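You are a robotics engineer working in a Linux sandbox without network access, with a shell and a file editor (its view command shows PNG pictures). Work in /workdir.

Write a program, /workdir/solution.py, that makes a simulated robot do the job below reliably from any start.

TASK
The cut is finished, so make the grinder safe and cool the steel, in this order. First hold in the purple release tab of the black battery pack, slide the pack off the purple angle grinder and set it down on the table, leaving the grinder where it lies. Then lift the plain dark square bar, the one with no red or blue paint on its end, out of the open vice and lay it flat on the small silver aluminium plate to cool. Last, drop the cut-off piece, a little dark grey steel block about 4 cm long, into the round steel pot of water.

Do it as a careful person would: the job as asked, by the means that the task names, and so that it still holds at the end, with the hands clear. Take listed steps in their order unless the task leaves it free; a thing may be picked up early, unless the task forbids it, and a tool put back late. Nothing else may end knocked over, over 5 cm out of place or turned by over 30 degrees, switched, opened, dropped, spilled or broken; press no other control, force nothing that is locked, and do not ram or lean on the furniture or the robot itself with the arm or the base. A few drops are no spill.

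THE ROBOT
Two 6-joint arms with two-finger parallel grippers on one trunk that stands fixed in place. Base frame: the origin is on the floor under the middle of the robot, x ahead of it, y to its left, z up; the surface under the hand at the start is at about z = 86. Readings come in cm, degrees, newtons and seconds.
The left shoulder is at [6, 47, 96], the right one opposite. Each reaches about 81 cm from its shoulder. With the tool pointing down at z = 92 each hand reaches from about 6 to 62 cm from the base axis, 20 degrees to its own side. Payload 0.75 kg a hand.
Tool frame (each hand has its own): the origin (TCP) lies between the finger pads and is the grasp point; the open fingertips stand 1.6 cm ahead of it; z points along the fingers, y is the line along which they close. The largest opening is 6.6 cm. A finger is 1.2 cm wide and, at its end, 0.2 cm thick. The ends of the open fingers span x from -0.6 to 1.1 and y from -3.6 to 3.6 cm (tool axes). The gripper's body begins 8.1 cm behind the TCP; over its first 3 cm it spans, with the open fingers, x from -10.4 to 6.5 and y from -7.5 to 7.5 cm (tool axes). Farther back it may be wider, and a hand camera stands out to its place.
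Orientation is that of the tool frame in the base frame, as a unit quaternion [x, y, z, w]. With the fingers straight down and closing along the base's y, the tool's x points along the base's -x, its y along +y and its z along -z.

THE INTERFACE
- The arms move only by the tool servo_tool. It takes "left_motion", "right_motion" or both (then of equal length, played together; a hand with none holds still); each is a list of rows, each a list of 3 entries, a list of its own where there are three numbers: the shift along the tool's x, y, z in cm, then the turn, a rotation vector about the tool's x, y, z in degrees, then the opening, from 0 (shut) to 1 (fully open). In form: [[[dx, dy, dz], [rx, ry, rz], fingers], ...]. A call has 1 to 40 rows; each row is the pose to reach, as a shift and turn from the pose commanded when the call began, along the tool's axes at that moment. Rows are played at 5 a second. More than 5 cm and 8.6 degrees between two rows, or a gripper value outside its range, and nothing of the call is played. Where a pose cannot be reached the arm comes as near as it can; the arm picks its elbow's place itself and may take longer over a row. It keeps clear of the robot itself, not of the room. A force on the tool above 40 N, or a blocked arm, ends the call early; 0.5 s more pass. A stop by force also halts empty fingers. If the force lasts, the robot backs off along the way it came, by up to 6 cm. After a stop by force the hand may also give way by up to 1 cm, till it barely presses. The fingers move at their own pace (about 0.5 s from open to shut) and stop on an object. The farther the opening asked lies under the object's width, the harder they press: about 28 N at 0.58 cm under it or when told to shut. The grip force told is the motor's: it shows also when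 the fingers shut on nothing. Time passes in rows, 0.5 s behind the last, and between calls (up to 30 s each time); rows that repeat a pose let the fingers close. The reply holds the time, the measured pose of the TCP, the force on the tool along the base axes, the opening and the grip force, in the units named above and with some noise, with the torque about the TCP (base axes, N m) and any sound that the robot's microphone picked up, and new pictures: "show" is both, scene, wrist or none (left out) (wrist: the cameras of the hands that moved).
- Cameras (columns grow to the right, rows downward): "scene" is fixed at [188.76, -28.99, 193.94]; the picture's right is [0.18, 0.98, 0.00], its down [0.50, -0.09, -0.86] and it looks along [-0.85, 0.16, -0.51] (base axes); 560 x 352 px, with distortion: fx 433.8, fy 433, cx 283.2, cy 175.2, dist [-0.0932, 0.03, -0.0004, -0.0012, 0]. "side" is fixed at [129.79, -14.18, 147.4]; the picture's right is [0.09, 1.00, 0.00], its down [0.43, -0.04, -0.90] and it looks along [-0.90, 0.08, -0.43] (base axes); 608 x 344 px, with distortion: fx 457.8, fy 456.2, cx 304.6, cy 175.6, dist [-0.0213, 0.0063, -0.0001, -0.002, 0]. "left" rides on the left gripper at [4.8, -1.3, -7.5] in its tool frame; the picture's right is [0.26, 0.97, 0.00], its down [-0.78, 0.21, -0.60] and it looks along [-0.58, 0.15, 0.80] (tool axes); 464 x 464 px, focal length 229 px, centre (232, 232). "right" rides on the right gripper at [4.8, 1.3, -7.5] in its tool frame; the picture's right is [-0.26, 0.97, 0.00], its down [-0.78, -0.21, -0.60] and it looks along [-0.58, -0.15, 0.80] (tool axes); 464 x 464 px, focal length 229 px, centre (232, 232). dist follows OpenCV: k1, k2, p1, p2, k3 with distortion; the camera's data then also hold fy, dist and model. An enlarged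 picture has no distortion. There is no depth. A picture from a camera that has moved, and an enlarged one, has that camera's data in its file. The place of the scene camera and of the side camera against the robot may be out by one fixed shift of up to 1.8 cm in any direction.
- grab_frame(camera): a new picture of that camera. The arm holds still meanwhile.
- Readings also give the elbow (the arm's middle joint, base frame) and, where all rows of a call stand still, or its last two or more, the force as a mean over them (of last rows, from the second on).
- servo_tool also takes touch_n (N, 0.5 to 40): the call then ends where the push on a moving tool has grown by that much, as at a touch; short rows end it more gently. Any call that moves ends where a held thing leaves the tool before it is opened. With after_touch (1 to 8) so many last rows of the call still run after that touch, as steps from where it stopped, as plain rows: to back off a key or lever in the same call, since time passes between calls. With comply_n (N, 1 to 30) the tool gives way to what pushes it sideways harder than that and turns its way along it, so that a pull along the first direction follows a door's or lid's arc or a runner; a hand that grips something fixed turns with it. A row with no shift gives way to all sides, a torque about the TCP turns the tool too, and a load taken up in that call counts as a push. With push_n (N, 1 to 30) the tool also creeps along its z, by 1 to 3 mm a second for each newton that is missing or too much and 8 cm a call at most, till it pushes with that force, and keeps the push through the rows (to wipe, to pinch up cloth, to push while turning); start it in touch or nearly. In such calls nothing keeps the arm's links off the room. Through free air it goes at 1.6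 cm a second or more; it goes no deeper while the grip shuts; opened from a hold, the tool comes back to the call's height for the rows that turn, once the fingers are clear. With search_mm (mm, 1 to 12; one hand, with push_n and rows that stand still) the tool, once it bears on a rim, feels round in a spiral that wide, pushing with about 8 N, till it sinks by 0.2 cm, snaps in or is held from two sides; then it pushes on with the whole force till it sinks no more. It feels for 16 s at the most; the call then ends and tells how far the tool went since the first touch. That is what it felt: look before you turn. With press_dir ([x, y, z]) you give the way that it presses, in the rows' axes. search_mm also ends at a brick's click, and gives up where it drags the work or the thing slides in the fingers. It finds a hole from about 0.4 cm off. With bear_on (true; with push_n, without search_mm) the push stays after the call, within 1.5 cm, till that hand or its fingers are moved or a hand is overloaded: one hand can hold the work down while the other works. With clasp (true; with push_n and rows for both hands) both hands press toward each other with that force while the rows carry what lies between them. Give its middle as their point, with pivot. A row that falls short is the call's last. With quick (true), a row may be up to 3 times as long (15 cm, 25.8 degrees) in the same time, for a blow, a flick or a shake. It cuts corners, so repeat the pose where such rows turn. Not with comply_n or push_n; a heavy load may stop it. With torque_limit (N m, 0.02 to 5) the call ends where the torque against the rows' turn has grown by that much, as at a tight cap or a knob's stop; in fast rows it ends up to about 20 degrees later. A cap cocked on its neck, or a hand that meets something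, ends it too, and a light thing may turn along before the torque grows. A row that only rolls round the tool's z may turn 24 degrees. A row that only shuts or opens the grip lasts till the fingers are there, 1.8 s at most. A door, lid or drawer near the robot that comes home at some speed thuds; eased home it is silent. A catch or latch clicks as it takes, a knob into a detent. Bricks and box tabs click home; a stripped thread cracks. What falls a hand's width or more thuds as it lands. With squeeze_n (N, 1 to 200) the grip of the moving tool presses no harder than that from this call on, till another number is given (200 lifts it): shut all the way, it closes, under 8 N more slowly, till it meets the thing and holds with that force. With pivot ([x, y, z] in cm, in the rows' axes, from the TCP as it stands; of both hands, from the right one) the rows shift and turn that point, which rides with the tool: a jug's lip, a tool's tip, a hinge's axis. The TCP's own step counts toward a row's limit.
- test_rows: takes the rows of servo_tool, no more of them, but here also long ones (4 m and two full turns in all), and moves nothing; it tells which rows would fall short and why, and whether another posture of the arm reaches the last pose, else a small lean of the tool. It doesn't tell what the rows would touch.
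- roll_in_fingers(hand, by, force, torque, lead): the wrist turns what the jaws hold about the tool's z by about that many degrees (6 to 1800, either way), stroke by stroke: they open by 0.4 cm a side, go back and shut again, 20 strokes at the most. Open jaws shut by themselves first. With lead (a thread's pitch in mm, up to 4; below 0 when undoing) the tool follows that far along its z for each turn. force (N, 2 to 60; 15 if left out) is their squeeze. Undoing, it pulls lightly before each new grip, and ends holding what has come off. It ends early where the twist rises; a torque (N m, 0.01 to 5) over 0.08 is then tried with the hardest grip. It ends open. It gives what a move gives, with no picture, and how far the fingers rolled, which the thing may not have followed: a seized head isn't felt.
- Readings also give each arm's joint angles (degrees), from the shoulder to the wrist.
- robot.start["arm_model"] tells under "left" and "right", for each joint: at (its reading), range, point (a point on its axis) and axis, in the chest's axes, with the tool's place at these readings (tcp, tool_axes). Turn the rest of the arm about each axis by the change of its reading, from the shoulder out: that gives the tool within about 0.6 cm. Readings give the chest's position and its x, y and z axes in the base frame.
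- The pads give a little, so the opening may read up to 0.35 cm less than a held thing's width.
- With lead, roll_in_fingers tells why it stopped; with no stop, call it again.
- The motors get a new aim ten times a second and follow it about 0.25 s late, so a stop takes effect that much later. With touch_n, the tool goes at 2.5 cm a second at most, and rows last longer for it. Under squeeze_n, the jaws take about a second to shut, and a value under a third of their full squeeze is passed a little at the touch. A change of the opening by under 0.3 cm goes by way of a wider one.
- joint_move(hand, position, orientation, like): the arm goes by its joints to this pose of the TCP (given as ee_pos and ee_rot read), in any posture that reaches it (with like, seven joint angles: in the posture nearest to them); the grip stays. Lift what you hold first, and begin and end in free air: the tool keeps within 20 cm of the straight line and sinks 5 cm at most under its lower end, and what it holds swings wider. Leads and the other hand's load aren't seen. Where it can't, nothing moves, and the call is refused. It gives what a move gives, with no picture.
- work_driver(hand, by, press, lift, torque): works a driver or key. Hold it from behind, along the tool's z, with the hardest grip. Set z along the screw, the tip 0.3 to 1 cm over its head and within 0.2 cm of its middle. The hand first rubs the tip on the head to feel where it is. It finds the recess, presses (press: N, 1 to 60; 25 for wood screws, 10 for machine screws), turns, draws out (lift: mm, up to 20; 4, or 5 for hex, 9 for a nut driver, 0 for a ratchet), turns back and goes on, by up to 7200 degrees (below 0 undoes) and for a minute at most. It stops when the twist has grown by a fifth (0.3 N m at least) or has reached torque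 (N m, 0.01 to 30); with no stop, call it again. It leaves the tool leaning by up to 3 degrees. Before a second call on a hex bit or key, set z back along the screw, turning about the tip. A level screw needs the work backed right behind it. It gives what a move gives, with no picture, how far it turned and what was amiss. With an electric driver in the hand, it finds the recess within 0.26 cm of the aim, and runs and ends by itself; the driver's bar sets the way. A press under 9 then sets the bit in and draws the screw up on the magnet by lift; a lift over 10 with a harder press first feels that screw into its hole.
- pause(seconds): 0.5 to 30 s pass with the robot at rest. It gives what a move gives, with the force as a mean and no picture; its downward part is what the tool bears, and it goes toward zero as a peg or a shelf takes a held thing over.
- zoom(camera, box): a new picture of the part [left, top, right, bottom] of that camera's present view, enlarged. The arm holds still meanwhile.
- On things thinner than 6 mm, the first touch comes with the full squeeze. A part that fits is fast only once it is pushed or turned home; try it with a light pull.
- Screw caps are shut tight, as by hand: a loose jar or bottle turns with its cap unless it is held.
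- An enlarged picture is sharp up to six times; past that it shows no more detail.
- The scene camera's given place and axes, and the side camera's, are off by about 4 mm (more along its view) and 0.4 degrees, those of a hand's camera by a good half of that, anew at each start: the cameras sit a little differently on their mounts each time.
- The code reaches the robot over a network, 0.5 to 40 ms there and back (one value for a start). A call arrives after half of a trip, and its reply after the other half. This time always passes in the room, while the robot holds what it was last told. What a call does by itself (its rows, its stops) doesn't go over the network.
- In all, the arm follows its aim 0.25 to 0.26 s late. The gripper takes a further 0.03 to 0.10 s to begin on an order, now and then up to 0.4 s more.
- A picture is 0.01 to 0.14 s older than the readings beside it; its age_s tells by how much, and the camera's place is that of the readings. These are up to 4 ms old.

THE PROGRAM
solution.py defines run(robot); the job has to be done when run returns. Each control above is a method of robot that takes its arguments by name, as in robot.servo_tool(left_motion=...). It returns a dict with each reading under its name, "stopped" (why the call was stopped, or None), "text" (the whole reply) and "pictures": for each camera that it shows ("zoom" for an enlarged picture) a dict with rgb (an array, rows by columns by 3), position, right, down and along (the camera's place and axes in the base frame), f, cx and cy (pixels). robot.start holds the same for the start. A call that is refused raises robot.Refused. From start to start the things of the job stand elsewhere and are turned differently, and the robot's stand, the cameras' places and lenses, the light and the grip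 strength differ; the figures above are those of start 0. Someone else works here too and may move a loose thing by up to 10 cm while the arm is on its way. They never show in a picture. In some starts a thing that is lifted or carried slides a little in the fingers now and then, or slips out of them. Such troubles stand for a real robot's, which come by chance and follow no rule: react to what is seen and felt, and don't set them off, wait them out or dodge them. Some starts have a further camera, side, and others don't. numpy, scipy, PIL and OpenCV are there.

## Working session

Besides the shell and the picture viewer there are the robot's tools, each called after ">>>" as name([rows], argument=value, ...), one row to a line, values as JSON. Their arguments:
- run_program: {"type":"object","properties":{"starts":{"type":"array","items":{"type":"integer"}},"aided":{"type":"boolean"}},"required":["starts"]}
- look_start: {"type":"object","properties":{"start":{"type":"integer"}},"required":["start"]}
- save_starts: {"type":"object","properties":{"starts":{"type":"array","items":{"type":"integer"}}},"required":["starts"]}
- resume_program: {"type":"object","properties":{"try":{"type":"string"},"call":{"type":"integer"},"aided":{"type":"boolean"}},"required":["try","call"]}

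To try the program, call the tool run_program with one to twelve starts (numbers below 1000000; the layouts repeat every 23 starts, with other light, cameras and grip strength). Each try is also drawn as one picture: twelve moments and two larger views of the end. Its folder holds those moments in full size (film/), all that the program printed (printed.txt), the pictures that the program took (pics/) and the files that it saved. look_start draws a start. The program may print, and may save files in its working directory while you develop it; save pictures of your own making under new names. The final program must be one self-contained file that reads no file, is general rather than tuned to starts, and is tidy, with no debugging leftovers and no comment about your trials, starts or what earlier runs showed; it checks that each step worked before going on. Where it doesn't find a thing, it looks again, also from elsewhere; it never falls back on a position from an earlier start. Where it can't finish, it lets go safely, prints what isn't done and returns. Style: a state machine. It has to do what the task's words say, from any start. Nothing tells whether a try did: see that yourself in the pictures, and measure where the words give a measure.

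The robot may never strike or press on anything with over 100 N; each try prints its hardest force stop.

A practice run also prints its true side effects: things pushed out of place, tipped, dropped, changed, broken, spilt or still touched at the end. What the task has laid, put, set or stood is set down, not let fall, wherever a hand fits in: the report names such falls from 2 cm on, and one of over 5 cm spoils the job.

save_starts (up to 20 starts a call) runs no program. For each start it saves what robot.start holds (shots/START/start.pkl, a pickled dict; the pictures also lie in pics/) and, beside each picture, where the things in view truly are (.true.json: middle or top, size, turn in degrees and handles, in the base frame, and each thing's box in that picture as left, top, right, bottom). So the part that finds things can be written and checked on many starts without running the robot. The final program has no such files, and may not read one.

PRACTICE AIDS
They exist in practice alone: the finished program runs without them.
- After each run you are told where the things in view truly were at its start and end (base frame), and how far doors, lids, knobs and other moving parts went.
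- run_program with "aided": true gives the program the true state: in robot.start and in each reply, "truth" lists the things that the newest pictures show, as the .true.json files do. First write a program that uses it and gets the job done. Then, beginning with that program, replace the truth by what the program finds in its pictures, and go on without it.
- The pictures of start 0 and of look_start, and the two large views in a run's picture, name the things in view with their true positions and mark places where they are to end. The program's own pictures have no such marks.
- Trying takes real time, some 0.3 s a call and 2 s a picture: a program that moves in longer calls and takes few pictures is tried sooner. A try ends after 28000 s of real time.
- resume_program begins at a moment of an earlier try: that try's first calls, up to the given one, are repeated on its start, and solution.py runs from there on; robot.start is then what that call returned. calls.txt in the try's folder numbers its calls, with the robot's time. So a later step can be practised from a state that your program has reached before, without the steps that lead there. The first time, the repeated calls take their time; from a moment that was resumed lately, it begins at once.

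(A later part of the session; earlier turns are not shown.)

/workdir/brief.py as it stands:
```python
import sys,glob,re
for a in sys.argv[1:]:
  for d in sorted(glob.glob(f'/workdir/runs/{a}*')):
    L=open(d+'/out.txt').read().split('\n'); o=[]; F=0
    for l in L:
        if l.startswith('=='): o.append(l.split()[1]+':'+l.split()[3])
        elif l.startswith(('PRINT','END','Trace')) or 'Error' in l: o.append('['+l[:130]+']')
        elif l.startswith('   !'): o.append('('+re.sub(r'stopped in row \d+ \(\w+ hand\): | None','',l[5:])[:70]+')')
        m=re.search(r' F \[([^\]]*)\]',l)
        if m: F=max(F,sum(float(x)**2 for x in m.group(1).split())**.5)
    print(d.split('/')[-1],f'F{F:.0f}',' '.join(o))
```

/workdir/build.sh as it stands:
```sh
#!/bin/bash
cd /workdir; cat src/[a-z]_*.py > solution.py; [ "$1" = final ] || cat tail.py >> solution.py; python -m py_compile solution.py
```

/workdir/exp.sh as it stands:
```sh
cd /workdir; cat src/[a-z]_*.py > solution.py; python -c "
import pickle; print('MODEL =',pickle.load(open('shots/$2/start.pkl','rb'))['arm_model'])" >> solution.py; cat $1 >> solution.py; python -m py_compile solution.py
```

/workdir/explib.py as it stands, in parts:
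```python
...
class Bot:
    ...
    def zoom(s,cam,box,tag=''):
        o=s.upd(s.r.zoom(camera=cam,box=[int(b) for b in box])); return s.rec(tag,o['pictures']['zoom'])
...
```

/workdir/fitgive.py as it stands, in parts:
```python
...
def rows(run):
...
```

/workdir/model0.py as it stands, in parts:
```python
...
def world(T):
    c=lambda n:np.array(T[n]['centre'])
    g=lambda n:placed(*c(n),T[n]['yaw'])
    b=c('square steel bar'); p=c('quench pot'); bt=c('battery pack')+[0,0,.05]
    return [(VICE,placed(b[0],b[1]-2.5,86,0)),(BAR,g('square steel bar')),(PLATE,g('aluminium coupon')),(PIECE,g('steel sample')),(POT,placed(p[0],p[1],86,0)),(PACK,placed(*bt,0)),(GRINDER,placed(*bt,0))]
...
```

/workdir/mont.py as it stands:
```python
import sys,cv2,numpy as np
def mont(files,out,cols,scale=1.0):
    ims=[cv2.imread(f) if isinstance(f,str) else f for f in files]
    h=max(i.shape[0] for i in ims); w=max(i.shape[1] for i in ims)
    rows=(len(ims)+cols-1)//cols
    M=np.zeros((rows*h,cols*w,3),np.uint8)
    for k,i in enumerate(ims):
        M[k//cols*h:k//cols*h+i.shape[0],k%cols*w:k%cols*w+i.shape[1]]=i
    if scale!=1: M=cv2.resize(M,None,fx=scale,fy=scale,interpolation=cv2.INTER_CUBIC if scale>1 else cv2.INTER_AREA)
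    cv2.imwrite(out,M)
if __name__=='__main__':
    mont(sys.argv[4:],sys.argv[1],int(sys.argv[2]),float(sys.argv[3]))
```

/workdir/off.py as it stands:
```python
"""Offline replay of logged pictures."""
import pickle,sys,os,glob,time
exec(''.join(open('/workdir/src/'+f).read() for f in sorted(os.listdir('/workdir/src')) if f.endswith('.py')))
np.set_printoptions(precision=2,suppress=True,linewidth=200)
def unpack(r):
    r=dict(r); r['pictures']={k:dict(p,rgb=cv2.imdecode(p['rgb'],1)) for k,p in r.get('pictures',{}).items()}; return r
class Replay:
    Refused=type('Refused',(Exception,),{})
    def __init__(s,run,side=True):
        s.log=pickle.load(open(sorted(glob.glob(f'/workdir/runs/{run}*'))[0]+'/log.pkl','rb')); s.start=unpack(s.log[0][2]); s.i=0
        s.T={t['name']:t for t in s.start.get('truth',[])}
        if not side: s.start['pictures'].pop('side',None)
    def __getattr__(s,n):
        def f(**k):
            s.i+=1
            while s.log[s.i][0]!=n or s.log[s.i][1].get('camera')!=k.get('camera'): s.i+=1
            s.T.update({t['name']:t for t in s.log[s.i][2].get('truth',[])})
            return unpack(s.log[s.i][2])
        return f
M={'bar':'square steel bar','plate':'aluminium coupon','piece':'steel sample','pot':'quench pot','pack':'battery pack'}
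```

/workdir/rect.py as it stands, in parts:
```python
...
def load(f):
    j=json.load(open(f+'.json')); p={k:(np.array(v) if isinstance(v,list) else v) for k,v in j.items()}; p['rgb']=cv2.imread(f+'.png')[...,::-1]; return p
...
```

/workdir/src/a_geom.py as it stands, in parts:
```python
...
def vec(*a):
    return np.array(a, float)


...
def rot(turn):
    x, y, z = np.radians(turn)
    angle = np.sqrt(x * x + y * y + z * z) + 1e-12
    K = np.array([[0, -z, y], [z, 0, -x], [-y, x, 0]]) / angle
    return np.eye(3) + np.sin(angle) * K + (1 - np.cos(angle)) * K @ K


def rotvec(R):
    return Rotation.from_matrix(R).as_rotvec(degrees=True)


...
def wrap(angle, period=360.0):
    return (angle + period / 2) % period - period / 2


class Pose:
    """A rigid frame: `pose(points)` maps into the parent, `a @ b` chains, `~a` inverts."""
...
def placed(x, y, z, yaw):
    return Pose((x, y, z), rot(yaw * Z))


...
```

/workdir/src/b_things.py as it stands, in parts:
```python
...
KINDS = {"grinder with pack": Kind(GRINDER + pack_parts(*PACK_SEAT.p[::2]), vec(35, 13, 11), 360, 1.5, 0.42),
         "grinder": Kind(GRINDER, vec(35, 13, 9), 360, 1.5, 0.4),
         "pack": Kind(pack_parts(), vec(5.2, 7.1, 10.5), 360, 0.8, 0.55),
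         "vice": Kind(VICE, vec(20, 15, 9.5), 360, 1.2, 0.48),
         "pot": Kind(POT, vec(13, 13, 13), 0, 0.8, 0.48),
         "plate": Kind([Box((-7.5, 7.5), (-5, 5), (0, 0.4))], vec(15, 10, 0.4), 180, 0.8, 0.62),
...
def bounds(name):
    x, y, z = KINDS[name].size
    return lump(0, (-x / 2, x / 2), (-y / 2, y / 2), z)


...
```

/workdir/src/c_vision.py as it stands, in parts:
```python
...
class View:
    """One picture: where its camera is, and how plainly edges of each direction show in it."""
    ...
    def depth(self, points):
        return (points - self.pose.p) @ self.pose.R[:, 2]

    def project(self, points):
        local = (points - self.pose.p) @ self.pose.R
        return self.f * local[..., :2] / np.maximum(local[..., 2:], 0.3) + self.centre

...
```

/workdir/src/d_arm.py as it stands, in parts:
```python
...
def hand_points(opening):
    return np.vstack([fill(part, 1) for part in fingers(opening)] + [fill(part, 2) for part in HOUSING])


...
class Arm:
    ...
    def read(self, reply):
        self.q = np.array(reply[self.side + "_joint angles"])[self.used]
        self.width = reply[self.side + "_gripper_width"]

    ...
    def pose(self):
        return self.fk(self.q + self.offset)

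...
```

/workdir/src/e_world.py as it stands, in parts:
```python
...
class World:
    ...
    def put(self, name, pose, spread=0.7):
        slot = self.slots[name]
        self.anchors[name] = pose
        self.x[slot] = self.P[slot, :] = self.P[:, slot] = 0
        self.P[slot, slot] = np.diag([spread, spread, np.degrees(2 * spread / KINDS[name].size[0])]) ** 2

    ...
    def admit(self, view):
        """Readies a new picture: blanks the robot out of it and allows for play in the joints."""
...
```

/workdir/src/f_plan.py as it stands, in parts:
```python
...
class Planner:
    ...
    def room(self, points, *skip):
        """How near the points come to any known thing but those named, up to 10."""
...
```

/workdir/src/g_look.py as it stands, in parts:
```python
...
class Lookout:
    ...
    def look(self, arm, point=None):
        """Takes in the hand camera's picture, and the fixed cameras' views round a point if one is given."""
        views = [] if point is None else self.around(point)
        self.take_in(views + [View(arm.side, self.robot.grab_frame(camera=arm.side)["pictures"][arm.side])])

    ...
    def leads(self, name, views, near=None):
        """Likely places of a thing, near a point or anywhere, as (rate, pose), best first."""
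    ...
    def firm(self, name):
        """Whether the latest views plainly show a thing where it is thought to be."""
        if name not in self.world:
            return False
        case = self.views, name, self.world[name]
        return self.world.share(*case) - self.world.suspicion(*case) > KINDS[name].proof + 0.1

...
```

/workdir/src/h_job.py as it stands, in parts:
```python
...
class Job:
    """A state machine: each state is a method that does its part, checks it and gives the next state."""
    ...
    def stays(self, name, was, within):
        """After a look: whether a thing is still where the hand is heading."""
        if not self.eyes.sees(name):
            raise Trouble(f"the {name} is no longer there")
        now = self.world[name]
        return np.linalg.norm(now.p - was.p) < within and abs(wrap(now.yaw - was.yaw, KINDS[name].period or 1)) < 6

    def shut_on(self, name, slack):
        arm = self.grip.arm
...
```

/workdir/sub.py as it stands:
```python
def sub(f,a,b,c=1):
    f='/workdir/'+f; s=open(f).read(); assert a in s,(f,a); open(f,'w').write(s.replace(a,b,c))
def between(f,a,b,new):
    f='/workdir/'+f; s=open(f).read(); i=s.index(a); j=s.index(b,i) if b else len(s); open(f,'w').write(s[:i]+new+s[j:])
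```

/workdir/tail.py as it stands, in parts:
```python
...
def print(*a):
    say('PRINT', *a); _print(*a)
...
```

```bash
cd /workdir; cat > t8.py <<'E'
from off import *
from mont import mont
def one(a):
    run,name=a
    rb=Replay(run); J=Job(rb); W=J.world; rows=[]; n=0
    for i,(call,k,r) in enumerate(rb.log):
        for arm in W.arms.values():
            if arm.side+'_joint angles' in r: arm.read(r)
        if call=='grab_frame' or (call=='zoom' and i>4 and k['camera']=='side'):
            n+=1
            if n>24: break
            r=unpack(r); v=View(k['camera'],list(r['pictures'].values())[0]); W.admit(v)
            d=v.pose.R[:,2]; c=v.pose.p+d*(86-v.pose.p[2])/min(d[2],-.3)
            L=J.eyes.leads(name,[v],c)
            for x,p in L[:2]:
                if x<KINDS[name].proof-.06: continue
                u=v.project(p.p); s=v.f/v.depth(p.p)*KINDS[name].size[0]*1.6+20
                im=cv2.resize(cv2.getRectSubPix(v.rgb,(int(s),int(s)),tuple(map(float,u))),(140,140),interpolation=cv2.INTER_CUBIC)[...,::-1].copy()
                for q in v.project(p(bounds(name))): cv2.circle(im,tuple(map(int,(q-u)*140/int(s)+70)),1,(0,255,255),-1)
                cv2.putText(im,f"{x:.2f} {k['camera']}",(3,15),0,.5,(0,0,255),1); rows.append((x,im))
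    return rows
if __name__=='__main__':
    from multiprocessing import Pool
    with Pool(2) as p: R=p.map(one,[(r,sys.argv[1]) for r in sys.argv[2:]])
    R=sorted(sum(R,[]),key=lambda e:-e[0])
    mont([im for _,im in R[:60]],'v/a.png',10)
E
time OMP_NUM_THREADS=1 OPENBLAS_NUM_THREADS=1 python t8.py piece 024 017 018_start3 018_start21
```

```text
real	0m28.140s
user	0m49.288s
sys	0m4.290s
```

View /workdir/v/a.png

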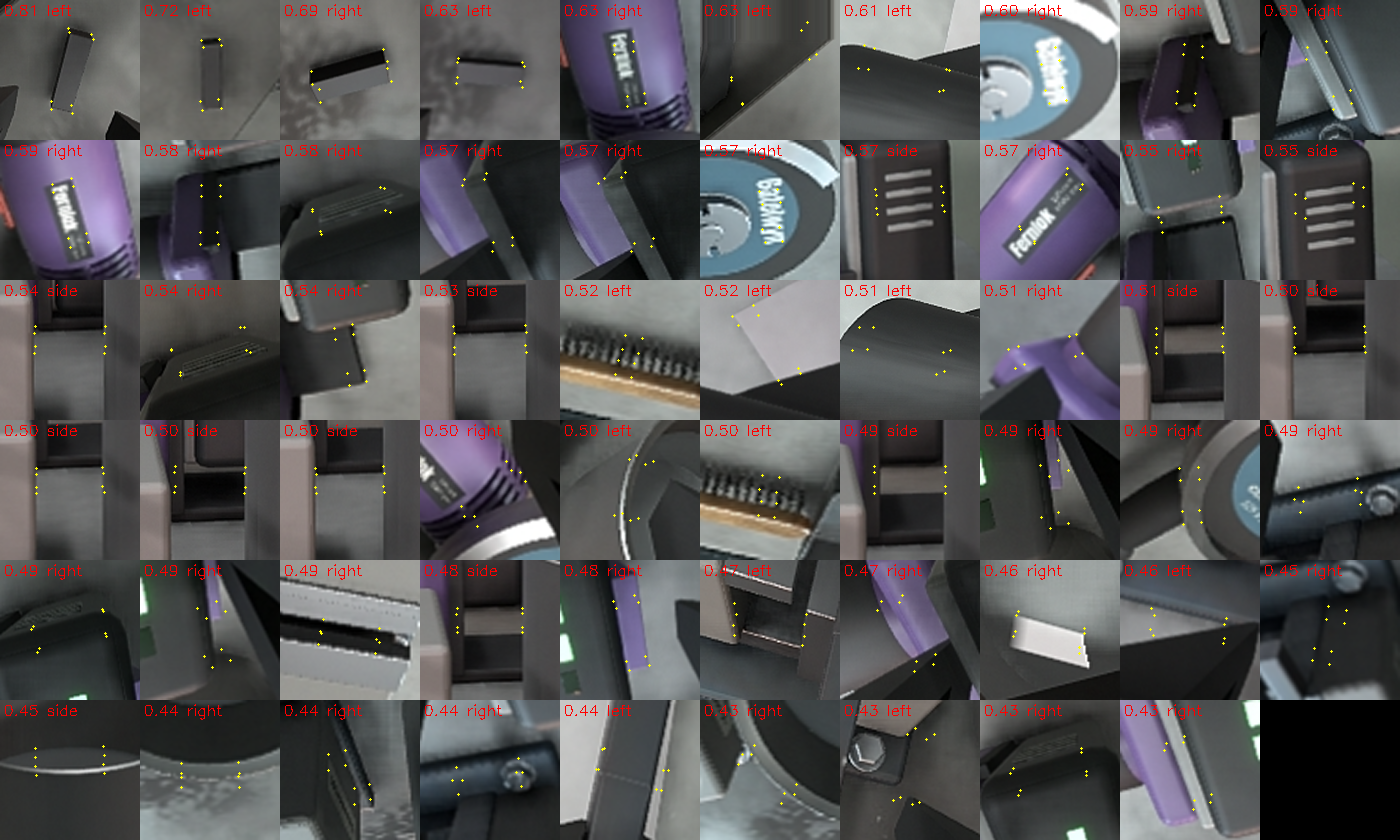

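```bash
cd /workdir; python - <<'E'
from sub import *
sub('src/h_job.py','''        now = self.world[name]
        return np.linalg.norm(now.p - was.p) < within and abs(wrap(now.yaw - was.yaw, KINDS[name].period or 1)) < 6
''','''        now = self.world[name]
        turn = wrap(now.yaw - was.yaw, KINDS[name].period or 1)
        return np.linalg.norm(now.p - was.p) < within and abs(turn) < 6 and self.eyes.firm(name)
''')
E
./build.sh
```

```text
(no output)
```

>>> run_program(starts=[34,44,28], aided=true)

```text
start 34: the program ran to its end; ended at 241 s after 112 calls; force stops 0; side effects: none; picture: runs/025_start34/film.png
truly, at the start (base frame, cm): angle grinder middle [52.4, -24.7, 90.8], turned 0.0 degrees; square steel bar middle [47.6, 2.5, 95.1], turned 90.0 degrees; aluminium coupon middle [52.6, 30.9, 86.2], turned 92.0 degrees; steel sample middle [43.9, 9.5, 86.6], turned -50.0 degrees; quench pot middle [33.0, 0.0, 92.5], turned 90.0 degrees; battery release tab middle [35.5, -20.5, 96.2], turned to -0.0 degrees (shut 0.0, open 14.0); battery pack middle [38.3, -20.5, 92.1], turned 0.0 degrees; vice jaw middle [54.0, 0.0, 92.5], slid to 3.0 (shut 0.0, open 3.2)
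truly, at the end (base frame, cm): angle grinder middle [52.9, -24.5, 90.8], turned 0.0 degrees; square steel bar middle [52.2, 30.8, 87.0], turned 94.0 degrees; aluminium coupon middle [52.1, 30.8, 86.2], turned 94.0 degrees; steel sample middle [30.5, -1.8, 87.0], turned -58.0 degrees; quench pot middle [30.2, -1.5, 92.5], turned 93.0 degrees; battery release tab middle [41.0, -31.9, 95.3], turned to -0.0 degrees (shut 0.0, open 14.0); battery pack middle [43.8, -31.9, 91.2], turned 0.0 degrees; ear defenders middle [40.0, 70.0, 90.1], turned 90.0 degrees
truly, parts that move: battery release tab turns from 0 (shut) to 14 (open) degrees: -0 at the start, -0 to 14 on the way, -0 at the end; vice jaw slides from 0 (shut) to 32 (open) mm: 30 at the start, 30 to 30 on the way, 30 at the end; grinder switch slides from 0 (shut) to 12 (open) mm: 0 at the start, 0 to 0 on the way, -0 at the end; cut-off disc turns from 0 (shut) to 360 (open) degrees: 0 at the start, 0 to 0 on the way, 0 at the end; vice screw handle turns from 0 (shut) to 2880 (open) degrees: 2700 at the start, 2700 to 2700 on the way, 2700 at the end

start 44: the program ran to its end; ended at 782 s after 198 calls; force stops 0; side effects: none; picture: runs/025_start44/film.png
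truly, at the start (base frame, cm): angle grinder middle [52.4, -34.7, 90.8], turned 0.0 degrees; square steel bar middle [47.6, -7.5, 95.1], turned 90.0 degrees; aluminium coupon middle [55.7, 25.1, 86.2], turned -6.0 degrees; steel sample middle [33.0, 0.0, 86.6], turned 162.0 degrees; quench pot middle [33.0, -10.0, 92.5], turned 90.0 degrees; battery release tab middle [35.5, -30.5, 96.2], turned to -0.0 degrees (shut 0.0, open 14.0); battery pack middle [38.3, -30.5, 92.1], turned 0.0 degrees; ear defenders middle [40.0, 60.0, 90.1], turned 90.0 degrees; vice jaw middle [54.0, -10.0, 92.5], slid to 3.0 (shut 0.0, open 3.2)
truly, at the end (base frame, cm): angle grinder middle [52.9, -34.6, 90.8], turned 0.0 degrees; square steel bar middle [47.6, -7.5, 95.1], turned 90.0 degrees; aluminium coupon middle [55.7, 25.1, 86.2], turned -6.0 degrees; steel sample middle [33.0, 0.0, 86.6], turned 162.0 degrees; quench pot middle [33.0, -10.0, 92.5], turned 90.0 degrees; vice jaw middle [54.0, -10.0, 92.5], slid to 3.0 (shut 0.0, open 3.2); battery pack middle [28.7, -30.2, 88.6], turned 172.0 degrees; vice screw handle middle [65.0, -10.0, 91.6], turned to 2700.0 degrees (shut 0.0, open 2880.0); grinder switch middle [55.1, -33.9, 89.6], slid to 0.0 (shut 0.0, open 1.2); ear defenders middle [40.0, 60.0, 90.1], turned 90.0 degrees; cut-off disc middle [65.9, -30.5, 94.3], turned to -0.0 degrees (shut 0.0, open 360.0); thin steel bar middle [70.0, 8.0, 86.4], turned 180.0 degrees
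truly, parts that move: battery release tab turns from 0 (shut) to 14 (open) degrees: -0 at the start, -0 to 14 on the way, -0 at the end; vice jaw slides from 0 (shut) to 32 (open) mm: 30 at the start, 30 to 30 on the way, 30 at the end; cut-off disc turns from 0 (shut) to 360 (open) degrees: 0 at the start, 0 to 0 on the way, -0 at the end; vice screw handle turns from 0 (shut) to 2880 (open) degrees: 2700 at the start, 2700 to 2700 on the way, 2700 at the end; grinder switch slides from 0 (shut) to 12 (open) mm: 0 at the start, 0 to 0 on the way, 0 at the end
slide_pack: stopped in row 12 (right hand): the held thing left the tool; the commanded pose is now the measured one
check_pack: the pack is nowhere to be seen
check_pack: the pack is nowhere to be seen
, *a, **k); return r
  File "solution.py", line 1038, in go
    arm.swing(self.plan.route(arm, goal))
    ~~~~~~~~~^^^^^^^^^^^^^^^^^^^^^^^^^^^^
  File "solution.py", line 598, in swing
    self.follow(path[first:first + 24])
    ~~~~~~~~~~~^^^^^^^^^^^^^^^^^^^^^^^^
  File "solution.py", line 563, in follow
    reply = self.robot.servo_tool(**{self.side + "_motion": rows + rows[-1:] * hold})
  File "solution.py", line 1492, in f
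    if time.time() - _t0 > 1200: raise RuntimeError('dev time limit')
                                 ^^^^^^^^^^^^^^^^^^^^^^^^^^^^^^^^^^^^
RuntimeError: dev time limit

start 28: the program ran to its end; ended at 272 s after 126 calls; force stops 0; side effects: none; picture: runs/025_start28/film.png
truly, at the start (base frame, cm): angle grinder middle [52.4, -24.7, 90.8], turned 0.0 degrees; square steel bar middle [47.6, 2.5, 95.1], turned 90.0 degrees; aluminium coupon middle [42.0, 30.0, 86.2], turned -53.0 degrees; steel sample middle [30.9, 12.7, 86.6], turned 156.0 degrees; quench pot middle [33.0, 0.0, 92.5], turned 90.0 degrees; battery release tab middle [35.5, -20.5, 96.2], turned to -0.0 degrees (shut 0.0, open 14.0); battery pack middle [38.3, -20.5, 92.1], turned 0.0 degrees; vice jaw middle [54.0, 0.0, 92.5], slid to 3.0 (shut 0.0, open 3.2); grinder switch middle [54.6, -23.9, 89.6], slid to 0.0 (shut 0.0, open 1.2)
truly, at the end (base frame, cm): angle grinder middle [52.8, -24.6, 90.8], turned 0.0 degrees; square steel bar middle [42.4, 30.2, 87.0], turned 127.0 degrees; aluminium coupon middle [42.5, 30.1, 86.2], turned -53.0 degrees; steel sample middle [31.2, -3.4, 87.0], turned 119.0 degrees; quench pot middle [31.0, -2.9, 92.5], turned 90.0 degrees; battery release tab middle [31.9, -32.1, 95.3], turned to -0.0 degrees (shut 0.0, open 14.0); battery pack middle [34.7, -32.1, 91.2], turned 0.0 degrees; ear defenders middle [40.0, 70.0, 90.1], turned 90.0 degrees
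truly, parts that move: battery release tab turns from 0 (shut) to 14 (open) degrees: -0 at the start, -0 to 14 on the way, -0 at the end; vice jaw slides from 0 (shut) to 32 (open) mm: 30 at the start, 30 to 30 on the way, 30 at the end; grinder switch slides from 0 (shut) to 12 (open) mm: 0 at the start, 0 to 0 on the way, 0 at the end; cut-off disc turns from 0 (shut) to 360 (open) degrees: 0 at the start, 0 to 0 on the way, -0 at the end; vice screw handle turns from 0 (shut) to 2880 (open) degrees: 2700 at the start, 2700 to 2700 on the way, 2700 at the end
grip_piece: the fingers shut to 0.0 cm, which is no proper grip on the piece
```

```bash
cd /workdir; python brief.py 025
```

```text
025_start28 F26 survey:0 find_pack:4 grip_pack:16 (25 click) free_pack:25 (28 pop) slide_pack:28 set_pack:33 check_pack:42 find_bar:44 grip_bar:46 lay_bar:62 check_bar:77 find_piece:85 grip_piece:85 [PRINT grip_piece: the fingers shut to 0.0 cm, which is no proper grip on the piece] recover:93 find_piece:95 grip_piece:97 drop_piece:106 drop_piece:112 check_piece:119 finish:124 [END t 403]
025_start34 F25 survey:0 find_pack:4 grip_pack:16 (25 click) free_pack:25 (28 pop) slide_pack:28 set_pack:33 check_pack:44 find_bar:46 grip_bar:48 lay_bar:62 check_bar:77 find_piece:85 grip_piece:85 drop_piece:92 drop_piece:98 check_piece:105 finish:110 [END t 365]
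025_start44 F23 survey:0 find_pack:4 grip_pack:15 (23 click) free_pack:23 (26 pop) slide_pack:26 (27 the held thing left the tool; the commanded pose is now the measure) [PRINT slide_pack: stopped in row 12 (right hand): the held thing left the tool; the commanded pose is now the measured one] recover:27 find_pack:29 check_pack:29 [PRINT check_pack: the pack is nowhere to be seen] recover:106 find_pack:107 check_pack:107 [PRINT check_pack: the pack is nowhere to be seen] recover:175 find_pack:176 check_pack:176 [Traceback (most recent call last):] [    if time.time() - _t0 > 1200: raise RuntimeError('dev time limit')] [RuntimeError: dev time limit] [END t 1207]
```

```bash
cd /workdir; sed -n '/== grip_pack/,/== check_pack/p' runs/025_start44/out.txt | cut -c1-190; echo; sed -n '/== grip_piece/,/== drop_piece/p' runs/025_start28/out.txt | cut -c1-190; cat > tr.py <<'E'
import pickle,sys,glob
L=pickle.load(open(sorted(glob.glob(f'/workdir/runs/{sys.argv[1]}*'))[0]+'/log.pkl','rb')); last={}
for i,(n,k,r) in enumerate(L):
    for t in r.get('truth',[]):
        if any(w in t['name'] for w in sys.argv[2:]):
            s=(t['centre'],t.get('yaw'),t.get('tilt'))
            if last.get(t['name'])!=s: print(i,n,r.get('clock'),t['name'],*s)
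            last[t['name']]=s
E
python tr.py 025_start28 sample pot coupon; python tr.py 025_start34 sample pot coupon; python tr.py 025_start44 'battery pack'
```

```text
== grip_pack call 15 t 118
   go right [ 37.56 -30.47 105.45] z [ 0.  0. -1.] q [ 27.  -1.  92.   1.  88. -67.] err [ 0.04 -0.03  0.11]
   view 12 call 17 right grind 0.82/136 vice 0.77/99 pot 0.72/55 bar 0.82/33 plate 0.71/23 [ 0.44 -0.03 -0.03 -0.66  0.5   4.34] 0.37
   firm grinder with pack True 0.82 0.00 [-0.45 -0.07 -0.06]
   sees grinder with pack True 0.82 [-0.45 -0.07 -0.06]
   firm grinder with pack True 0.82 0.00 [-0.45 -0.07 -0.06]
      line 18 [ 37.57 -30.56 100.45] err [-0.09  0.09 -0.15] [-0.08  0.1   0.13] F [1.9 1.1 6.4] w 6.60
   view 13 call 19 right grind 0.82/157 vice 0.80/98 pot 0.66/61 bar 0.86/29 plate 0.67/21 [ 0.5  -0.02  0.06 -0.55  0.5   4.29] 0.36
   firm grinder with pack True 0.82 0.00 [-0.44 -0.06 -0.06]
   sees grinder with pack True 0.82 [-0.44 -0.06 -0.06]
   firm grinder with pack True 0.82 0.00 [-0.44 -0.06 -0.06]
      line 20 [ 37.58 -30.54  99.75] err [ 0.03  0.01 -0.05] [0.07 0.06 0.21] F [1.3 1.9 7.1] w 6.60
      line 21 [ 37.58 -30.54  97.45] err [ 0.07  0.03 -0.11] [-0.05 -0.12  0.26] F [2.6 0.8 7. ] w 6.60
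      line 22 [ 37.93 -30.54  96.13] err [0.11 0.1  0.48] [ 0.32 -0.69 -0.22] F [-14.2  -6.6   5.7] w 6.52
   ! 23 None click
      grip 0 5.48
== free_pack call 23 t 137
      line 24 [ 38.63 -30.55  95.93] err [-0.25  0.19  0.63] [ 0.2  -0.32 -0.09] F [-21.7  -5.2   4.8] w 5.45
      line 25 [ 38.74 -30.55  96.06] err [-0.1   0.24  0.64] [ 0.1  -0.67 -0.2 ] F [-20.8  -6.4   2.7] w 5.57
   ! 26 None pop
      line 26 [ 38.86 -30.55  96.19] err [0.   0.25 0.63] [ 0.52 -0.55 -0.18] F [-15.8  -4.2   5.1] w 5.55
== slide_pack call 26 t 142
   ! 27 stopped in row 12 (right hand): the held thing left the tool; the commanded pose is now the measured one None
PRINT slide_pack: stopped in row 12 (right hand): the held thing left the tool; the commanded pose is now the measured one
== recover call 27 t 145
      grip 6.60 6.60
      line 29 [ 39.05 -30.55 104.27] err [-0.   -0.06  0.82] [ 0.5  -1.09 -0.26] F [-12.4  -4.4  -8.2] w 6.60
   let go
== find_pack call 29 t 148
== check_pack call 29 t 148

== grip_piece call 85 t 272
   grip ('left', array([0.  , 0.  , 1.96]), array([ 0.41,  0.  , -0.91]), array([0.91, 0.  , 0.41]), np.float64(3.4000000000000004))
   go left [28.6  13.8  94.35] z [ 0.37 -0.16 -0.91] q [  65.    1.  115.  -25.   46. -128.] err [-0.01 -0.03  0.02]
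   view 37 call 88 left pot 0.79/15 plate 0.87/4 piece 0.85/24 [-1.67 -0.15  0.01  3.5   0.52 -0.02] 0.38
   firm piece True 0.85 0.00 [ 0.31 -0.04  0.58]
   sees piece True 0.85 [ 0.31 -0.04  0.58]
   firm piece True 0.85 0.00 [ 0.31 -0.04  0.58]
      line 89 [30.09 13.14 90.7 ] err [-0.19  0.06 -0.11] [ 0.29 -0.24 -0.57] F [-5.1  6.8  2.7] w 3.36
      line 90 [30.09 13.14 90.7 ] err [ 0.11 -0.07  0.15] [-0.38  0.16 -0.11] F [-5.9 10.6 -0.7] w 3.36
      line 91 [31.21 12.66 87.96] err [ 0.21 -0.13  0.07] [-0.09  0.    0.15] F [-5.   7.4  2.3] w 3.36
      line 92 [31.21 12.66 87.96] err [ 0.14  0.   -0.1 ] [-0.05  0.04  0.2 ] F [ 6.2 -8.7 -5.3] w 3.36
      grip 0 0.00
PRINT grip_piece: the fingers shut to 0.0 cm, which is no proper grip on the piece
== recover call 93 t 294
      grip 3.40 3.39
      line 95 [29.39 13.55 92.37] err [ 0.05 -0.04 -0.1 ] [-0.12  0.02  0.14] F [ 1.7 -2.1 -8.8] w 3.39
   let go
== find_piece call 95 t 298
   firm piece False 0.03 0.00 [-6.99 -2.95  8.58]
   leads piece 0.78[ 0.33 -0.05  0.58] 0.32[ 6.17  7.51 72.71] 0.27[ -3.19 -10.31  15.58]
   sees piece True 0.85 [ 0.3  -0.03  0.3 ]
   view 38 call 97 scene vice 0.83/180 pot 0.76/122 plate 0.93/57 piece 0.86/19 grind 0.84/3 bar 0.82/68
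   view 39 call 97 side vice 0.85/281 pot 0.86/60 plate 0.91/72 piece 0.84/22 bar 0.93/78
   firm piece True 0.85 0.00 [ 0.3  -0.03  0.3 ]
== grip_piece call 97 t 303
   grip ('left', array([0.  , 0.  , 1.85]), array([ 0.,  0., -1.]), array([-1.,  0.,  0.]), np.float64(3.4000000000000004))
   raised 6.00
   go left [38.5  15.57 94.85] z [ 0.  0. -1.] q [46. 21. 84. -4. 76. 13.] err [-0.01  0.09 -0.02]
   view 40 call 100 left vice 0.70/62 pot 0.74/7 plate 0.75/37 piece 0.75/26 bar 0.97/26 [-1.64 -0.01 -0.17  3.67  0.42 -0.08] 0.34
   firm piece True 0.75 0.00 [0.31 0.01 0.47]
   sees piece True 0.75 [0.31 0.01 0.47]
   firm piece True 0.75 0.00 [0.31 0.01 0.47]
      line 101 [38.51 15.61 90.85] err [0.04 0.3  0.  ] [ 0.03 -0.16 -0.01] F [ 0.8 -1.8  6. ] w 3.39
      line 102 [38.51 15.61 90.85] err [-0.04  0.07 -0.23] [0.18 0.25 0.16] F [-10.8  12.5  -1.6] w 3.39
      line 103 [38.51 15.61 90.85] err [0.15 0.03 0.02] [ 0.24 -0.08  0.06] F [ 0.6  0.6 -6.7] w 3.39
      line 104 [38.51 15.61 87.85] err [-0.06 -0.08 -0.15] [ 0.17  0.12 -0.28] F [ 0.1 -0.4  4.3] w 3.39
      grip 0 1.10
      line 106 [38.49 15.52 90.2 ] err [-0.07 -0.03 -0.2 ] [ 0.01  0.27 -0.22] F [ 0.2 -1.7 -9.2] w 1.10
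   held [('steel sa', [38.2, 15.6, 88.9], 0)]
== drop_piece call 106 t 327
0 start 0.0 aluminium coupon [42.0, 30.0, 86.2] -53.0 0
0 start 0.0 steel sample [30.9, 12.7, 86.6] 156.0 0
0 start 0.0 quench pot [33.0, 0.0, 92.5] 90.0 0
73 servo_tool 163.5 aluminium coupon [42.1, 30.0, 86.2] -53.0 0
74 servo_tool 164.6 aluminium coupon [42.3, 29.9, 86.2] -53.0 0
76 servo_tool 167.7 aluminium coupon [42.5, 30.0, 86.2] -54.0 0
77 servo_tool 170.0 aluminium coupon [42.5, 30.1, 86.2] -53.0 0
89 servo_tool 194.7 steel sample [38.2, 15.6, 86.6] 148.0 0
106 servo_tool 230.6 steel sample [38.2, 15.6, 88.9] 148.0 0
108 zoom None steel sample [38.2, 15.6, 89.0] 148.0 0
109 servo_tool 235.4 steel sample [32.3, 1.1, 102.8] 120.0 12
109 servo_tool 235.4 quench pot [31.0, -2.9, 92.5] 90.0 0
113 servo_tool 244.4 steel sample [29.9, -0.8, 102.7] 120.0 24
117 servo_tool 249.1 steel sample [31.3, -3.3, 96.1] 120.0 24
118 servo_tool 251.0 steel sample [31.2, -3.4, 87.0] 119.0 0
0 start 0.0 aluminium coupon [52.6, 30.9, 86.2] 92.0 0
0 start 0.0 steel sample [43.9, 9.5, 86.6] -50.0 0
0 start 0.0 quench pot [33.0, 0.0, 92.5] 90.0 0
76 servo_tool 170.9 aluminium coupon [52.1, 30.8, 86.2] 94.0 0
91 servo_tool 199.2 steel sample [44.0, 9.6, 86.6] -49.0 0
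92 servo_tool 201.3 steel sample [44.1, 9.7, 88.9] -49.0 0
94 zoom None steel sample [44.1, 9.7, 89.0] -49.0 0
95 servo_tool 205.9 steel sample [32.6, 1.1, 103.0] -60.0 12
95 servo_tool 205.9 quench pot [30.2, -1.5, 92.5] 93.0 0
99 servo_tool 212.7 steel sample [29.6, -0.4, 103.0] -60.0 13
103 servo_tool 217.5 steel sample [30.3, -1.7, 96.0] -60.0 12
104 servo_tool 219.5 steel sample [30.5, -1.8, 87.0] -58.0 0
0 start 0.0 battery pack [38.3, -30.5, 92.1] 0.0 0
24 servo_tool 69.7 battery pack [38.6, -30.4, 92.1] 0.0 0
25 servo_tool 71.3 battery pack [38.7, -30.4, 92.2] 0.0 0
26 servo_tool 72.8 battery pack [38.7, -30.3, 92.2] 0.0 3
27 servo_tool 76.1 battery pack [28.7, -30.2, 88.6] 172.0 90
```

```bash
cd /workdir; cat > t9.py <<'E'
from off import *
for run,call in (('025_start28',109),('025_start34',95)):
    rb=Replay(run); J=Job(rb); a=J.world.arms['left']; J.world.put('pot',placed(33.3,0,86,0))
    txt=open(f'runs/{run}/out.txt').read()
    import re
    a.offset=vec(*map(float,re.findall(r'left [^\[\n]*\[([^\]]*)\] [\d.]+\n',txt)[-1].split()))
    a.read([r for n,k,r in rb.log[:call] if 'left_joint angles' in r][-1]); p0=a.pose; a.opening=1.1
    rows=rb.log[call][1]['left_motion']
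    print(run,[round(J.plan.room((p0@Pose(s,rot(t)))(hand_points(1.1))),1) for s,t,_ in rows])
r=Replay('025_start44'); 
for i in range(23,29): print(i,r.log[i][2]['text'][:700].replace('\n',' | '),'\n')
E
python t9.py
cat > e13.py <<'E'
np.set_printoptions(precision=2,suppress=True,linewidth=200)
_f=open('out.txt','w')
def say(*a): _f.write(' '.join(map(str,a))+'\n'); _f.flush()
class Rb:
    def __init__(s,robot):
        s.r=robot; s.start=dict(robot.start); s.start.setdefault('arm_model',MODEL)
    def servo_tool(s,**k):
        s.last=s.r.servo_tool(**k); return s.last
def run(robot):
    import pickle
    rb=Rb(robot); rows=ROWS
    prev=Pose()
    for s,t,o in rows:
        cur=Pose(s,rot(t)); d=~prev@cur; prev=cur
        r=rb.servo_tool(right_motion=[[d.p.tolist(),rotvec(d.R).tolist(),o]]); T={t['name']:t for t in r['truth']}
        b=T.get('battery pack',{})
        say(r['clock'],r['right_ee_pos'],r['right_contact_force'],r['right_gripper_width'],r['right_grip_force'],b.get('centre'),b.get('tilt'),T.get('angle grinder',{}).get('centre'),r['stopped'],r.get('heard'))
        robot.zoom(camera='scene',box=[90,130,190,193])
        if r['stopped']: break
E
python -c "
import pickle; L=pickle.load(open('runs/025_start44/log.pkl','rb')); print('ROWS =',L[27][1]['right_motion'])" >> e13.py; bash exp.sh e13.py 21
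```

```text
025_start28 [np.float64(0.4), np.float64(-0.1), np.float64(1.1), np.float64(1.1), np.float64(0.3), np.float64(-0.1), np.float64(-0.1), np.float64(-0.1), np.float64(0.8), np.float64(2.6), np.float64(4.4), np.float64(4.4), np.float64(4.4)]
025_start34 [np.float64(0.8), np.float64(2.0), np.float64(0.8), np.float64(-0.1), np.float64(-0.1), np.float64(0.0), np.float64(0.6), np.float64(2.2), np.float64(3.9), np.float64(5.4), np.float64(5.4), np.float64(5.4)]
23 clock: 68.4 | left_ee_pos: [29.99, 47.08, 115.79] | left_ee_rot: [0.0, 1.0, 0.0, -0.005] | left_contact_force: [1.5, -0.5, -1.0] | left_mean force: [-0.16, 0.02, -0.06] | left_wrist_torque: [-0.03, -0.04, 0.0] | left_gripper_width: 6.6 | left_grip_force: 0.2 | left_joint angles: [-0.2, -19.2, 0.0, 90.8, 0.0, 109.1, -0.2] | left_elbow: [1.84, 46.99, 126.32] | right_ee_pos: [38.36, -30.46, 96.58] | right_ee_rot: [0.726, -0.684, -0.064, 0.047] | right_contact_force: [-10.4, -4.4, 4.4] | right_mean force: [-10.6, -4.75, 4.63] | right_wrist_torque: [0.15, -0.58, -0.08] | right_gripper_width: 5.48 | right_grip_force: 28.6 | right_joint angles: [24.5, 8.3, 0.0, 98.2, 4.7, 81.3, -70.1] | right_elbow: [15.42, -42.87, 124.59] | right join 

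24 clock: 69.7 | left_ee_pos: [29.99, 47.08, 115.79] | left_ee_rot: [0.0, 1.0, 0.0, -0.005] | left_contact_force: [-0.2, -0.3, -0.1] | left_mean force: [-0.33, -0.2, -0.28] | left_wrist_torque: [-0.01, 0.01, 0.01] | left_gripper_width: 6.6 | left_grip_force: 0.1 | left_joint angles: [-0.2, -19.2, 0.0, 90.8, 0.0, 109.1, -0.2] | left_elbow: [1.84, 46.99, 126.32] | right_ee_pos: [38.67, -30.39, 96.56] | right_ee_rot: [0.725, -0.683, -0.065, 0.05] | right_contact_force: [-21.7, -5.2, 4.8] | right_mean force: [-22.09, -5.63, 5.42] | right_wrist_torque: [-0.05, -1.39, -0.17] | right_gripper_width: 5.45 | right_grip_force: 29.4 | right_joint angles: [24.4, 9.1, 0.0, 97.2, 4.8, 81.9, -70.2] | right_elbow: [15.64, -42.37, 124.8] | right joi 

25 clock: 71.3 | left_ee_pos: [29.99, 47.08, 115.79] | left_ee_rot: [0.0, 1.0, 0.0, -0.005] | left_contact_force: [-0.3, 0.1, 1.3] | left_mean force: [0.13, 0.26, 0.0] | left_wrist_torque: [0.02, 0.02, -0.04] | left_gripper_width: 6.6 | left_grip_force: 0.0 | left_joint angles: [-0.2, -19.2, 0.0, 90.8, 0.0, 109.1, -0.2] | left_elbow: [1.84, 46.99, 126.32] | right_ee_pos: [38.9, -30.34, 96.69] | right_ee_rot: [0.724, -0.682, -0.083, 0.066] | right_contact_force: [-20.8, -6.4, 2.7] | right_mean force: [-20.75, -5.46, 3.31] | right_wrist_torque: [0.07, -2.16, -0.11] | right_gripper_width: 5.57 | right_grip_force: 28.7 | right_joint angles: [23.8, 11.1, 0.0, 94.5, 5.7, 85.1, -70.7] | right_elbow: [16.64, -42.26, 124.36] | right joints  

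26 clock: 72.8 | left_ee_pos: [29.99, 47.08, 115.79] | left_ee_rot: [0.0, 1.0, 0.0, -0.005] | left_contact_force: [0.5, -0.3, 0.0] | left_mean force: [-0.02, 0.04, -0.12] | left_wrist_torque: [0.0, 0.02, 0.01] | left_gripper_width: 6.6 | left_grip_force: 0.0 | left_joint angles: [-0.2, -19.2, 0.0, 90.8, 0.0, 109.1, -0.2] | left_elbow: [1.84, 46.99, 126.32] | right_ee_pos: [39.12, -30.29, 96.84] | right_ee_rot: [0.722, -0.679, -0.105, 0.08] | right_contact_force: [-15.8, -4.2, 5.1] | right_mean force: [-15.62, -3.66, 6.1] | right_wrist_torque: [-0.1, -0.63, -0.1] | right_gripper_width: 5.55 | right_grip_force: 29.4 | right_joint angles: [22.9, 13.2, 0.0, 91.8, 7.1, 88.5, -71.7] | right_elbow: [17.63, -41.98, 123.89] | right joints a 

27 clock: 76.1 | left_ee_pos: [29.99, 47.08, 115.79] | left_ee_rot: [0.0, 1.0, 0.0, -0.005] | left_contact_force: [-0.3, 0.1, -0.3] | left_mean force: [-0.05, 0.36, 0.25] | left_wrist_torque: [-0.01, 0.0, 0.01] | left_gripper_width: 6.6 | left_grip_force: 0.0 | left_joint angles: [-0.2, -19.2, 0.0, 90.8, 0.0, 109.1, -0.2] | left_elbow: [1.84, 46.99, 126.32] | right_ee_pos: [38.21, -30.6, 99.39] | right_ee_rot: [0.724, -0.682, -0.08, 0.071] | right_contact_force: [-0.3, 0.1, 0.5] | right_mean force: [10.97, 4.31, -1.65] | right_wrist_torque: [-0.07, 0.2, 0.05] | right_gripper_width: 0.02 | right_grip_force: 22.8 | right_joint angles: [24.0, 8.9, 0.0, 92.3, 5.3, 90.0, -70.0] | right_elbow: [15.74, -42.83, 124.92] | right joints allow 

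28 clock: 77.8 | left_ee_pos: [29.99, 47.08, 115.79] | left_ee_rot: [0.0, 1.0, 0.0, -0.005] | left_contact_force: [0.0, -0.1, 1.0] | left_mean force: [0.08, -0.12, -0.13] | left_wrist_torque: [0.02, -0.02, 0.01] | left_gripper_width: 6.6 | left_grip_force: 0.0 | left_joint angles: [-0.2, -19.2, 0.0, 90.8, 0.0, 109.1, -0.2] | left_elbow: [1.84, 46.99, 126.32] | right_ee_pos: [38.2, -30.56, 99.41] | right_ee_rot: [0.724, -0.682, -0.081, 0.071] | right_contact_force: [3.4, 1.4, -1.2] | right_mean force: [2.92, 1.26, -0.5] | right_wrist_torque: [-0.21, 0.14, -0.01] | right_gripper_width: 6.6 | right_grip_force: 0.0 | right_joint angles: [24.0, 8.9, 0.0, 92.3, 5.4, 90.0, -70.0] | right_elbow: [15.74, -42.83, 124.92] | right joints allow 
```

>>> resume_program(try="025_start44", call=26, aided=true)

```text
start 44: the program ran to its end; ended at 83 s after 24 calls; force stops 0; side effects: battery a is still touched; picture: runs/026_start44/film.png
truly, at the start (base frame, cm): angle grinder middle [52.4, -34.7, 90.8], turned 0.0 degrees; square steel bar middle [47.6, -7.5, 95.1], turned 90.0 degrees; aluminium coupon middle [55.7, 25.1, 86.2], turned -6.0 degrees; steel sample middle [33.0, 0.0, 86.6], turned 162.0 degrees; quench pot middle [33.0, -10.0, 92.5], turned 90.0 degrees; battery release tab middle [35.5, -30.5, 96.2], turned to -0.0 degrees (shut 0.0, open 14.0); battery pack middle [38.3, -30.5, 92.1], turned 0.0 degrees; ear defenders middle [40.0, 60.0, 90.1], turned 90.0 degrees; vice jaw middle [54.0, -10.0, 92.5], slid to 3.0 (shut 0.0, open 3.2)
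truly, at the end (base frame, cm): angle grinder middle [52.9, -34.6, 90.8], turned 0.0 degrees; square steel bar middle [47.6, -7.5, 95.1], turned 90.0 degrees; aluminium coupon middle [55.7, 25.1, 86.2], turned -6.0 degrees; steel sample middle [33.0, 0.0, 86.6], turned 162.0 degrees; quench pot middle [33.0, -10.0, 92.5], turned 90.0 degrees; battery release tab middle [35.3, -31.2, 96.9], turned to -0.0 degrees (shut 0.0, open 14.0); battery pack middle [37.5, -31.2, 92.5], turned -1.0 degrees; vice jaw middle [54.0, -10.0, 92.5], slid to 3.0 (shut 0.0, open 3.2); cut-off disc middle [65.9, -30.5, 94.3], turned to 0.0 degrees (shut 0.0, open 360.0); ear defenders middle [40.0, 60.0, 90.1], turned 90.0 degrees; vice screw handle middle [65.0, -10.0, 91.6], turned to 2700.0 degrees (shut 0.0, open 2880.0)
truly, parts that move: battery release tab turns from 0 (shut) to 14 (open) degrees: -0 at the start, -0 to 14 on the way, -0 at the end; vice jaw slides from 0 (shut) to 32 (open) mm: 30 at the start, 30 to 30 on the way, 30 at the end; cut-off disc turns from 0 (shut) to 360 (open) degrees: 0 at the start, 0 to 0 on the way, 0 at the end; vice screw handle turns from 0 (shut) to 2880 (open) degrees: 2700 at the start, 2700 to 2700 on the way, 2700 at the end
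```

```bash
cd /workdir; cat runs/026_start44/out.txt
```

```text
73.6 [38.97, -30.32, 96.86] [8.2, 3.9, -8.0] 5.57 29.0 [38.7, -30.4, 92.3] 2 [52.9, -34.6, 90.8] None None
74.3 [38.83, -30.4, 96.88] [12.7, 6.1, -6.3] 5.55 28.7 [38.4, -30.5, 92.2] 4 [52.9, -34.6, 90.8] None None
75.1 [38.8, -30.43, 96.91] [16.7, 7.7, -7.3] 5.55 29.7 [38.4, -30.5, 92.3] 4 [52.9, -34.6, 90.8] None None
75.9 [38.64, -30.51, 97.06] [11.6, 4.8, -9.6] 5.55 29.3 [38.2, -30.6, 92.5] 4 [52.9, -34.6, 90.8] None None
76.7 [38.62, -30.54, 97.4] [13.7, 5.8, -8.2] 5.55 29.2 [38.3, -30.6, 92.8] 3 [52.9, -34.6, 90.8] None None
77.4 [38.58, -30.61, 97.7] [15.0, 5.7, -6.8] 5.55 29.0 [38.3, -30.7, 93.1] 3 [52.9, -34.6, 90.8] None None
78.2 [38.49, -30.64, 97.87] [13.8, 6.3, -7.1] 5.55 29.0 [38.2, -30.8, 93.3] 3 [52.9, -34.6, 90.8] None None
79.6 [38.33, -30.63, 98.71] [9.7, 4.5, 0.3] 4.73 29.3 [37.5, -31.1, 92.4] 10 [52.9, -34.6, 90.8] None click
80.3 [38.29, -30.61, 98.71] [12.5, 5.1, -2.7] 4.73 29.2 [37.6, -31.2, 92.4] 9 [52.9, -34.6, 90.8] None None
81.6 [38.21, -30.67, 98.85] [13.0, 6.5, -5.2] 4.59 29.1 [37.5, -31.2, 92.5] 8 [52.9, -34.6, 90.8] None None
82.4 [38.21, -30.67, 98.86] [12.4, 6.4, -4.2] 4.59 28.4 [37.5, -31.2, 92.5] 8 [52.9, -34.6, 90.8] None None
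83.2 [38.2, -30.68, 98.87] [11.5, 5.5, -5.3] 4.59 29.6 [37.5, -31.2, 92.5] 8 [52.9, -34.6, 90.8] None None
```

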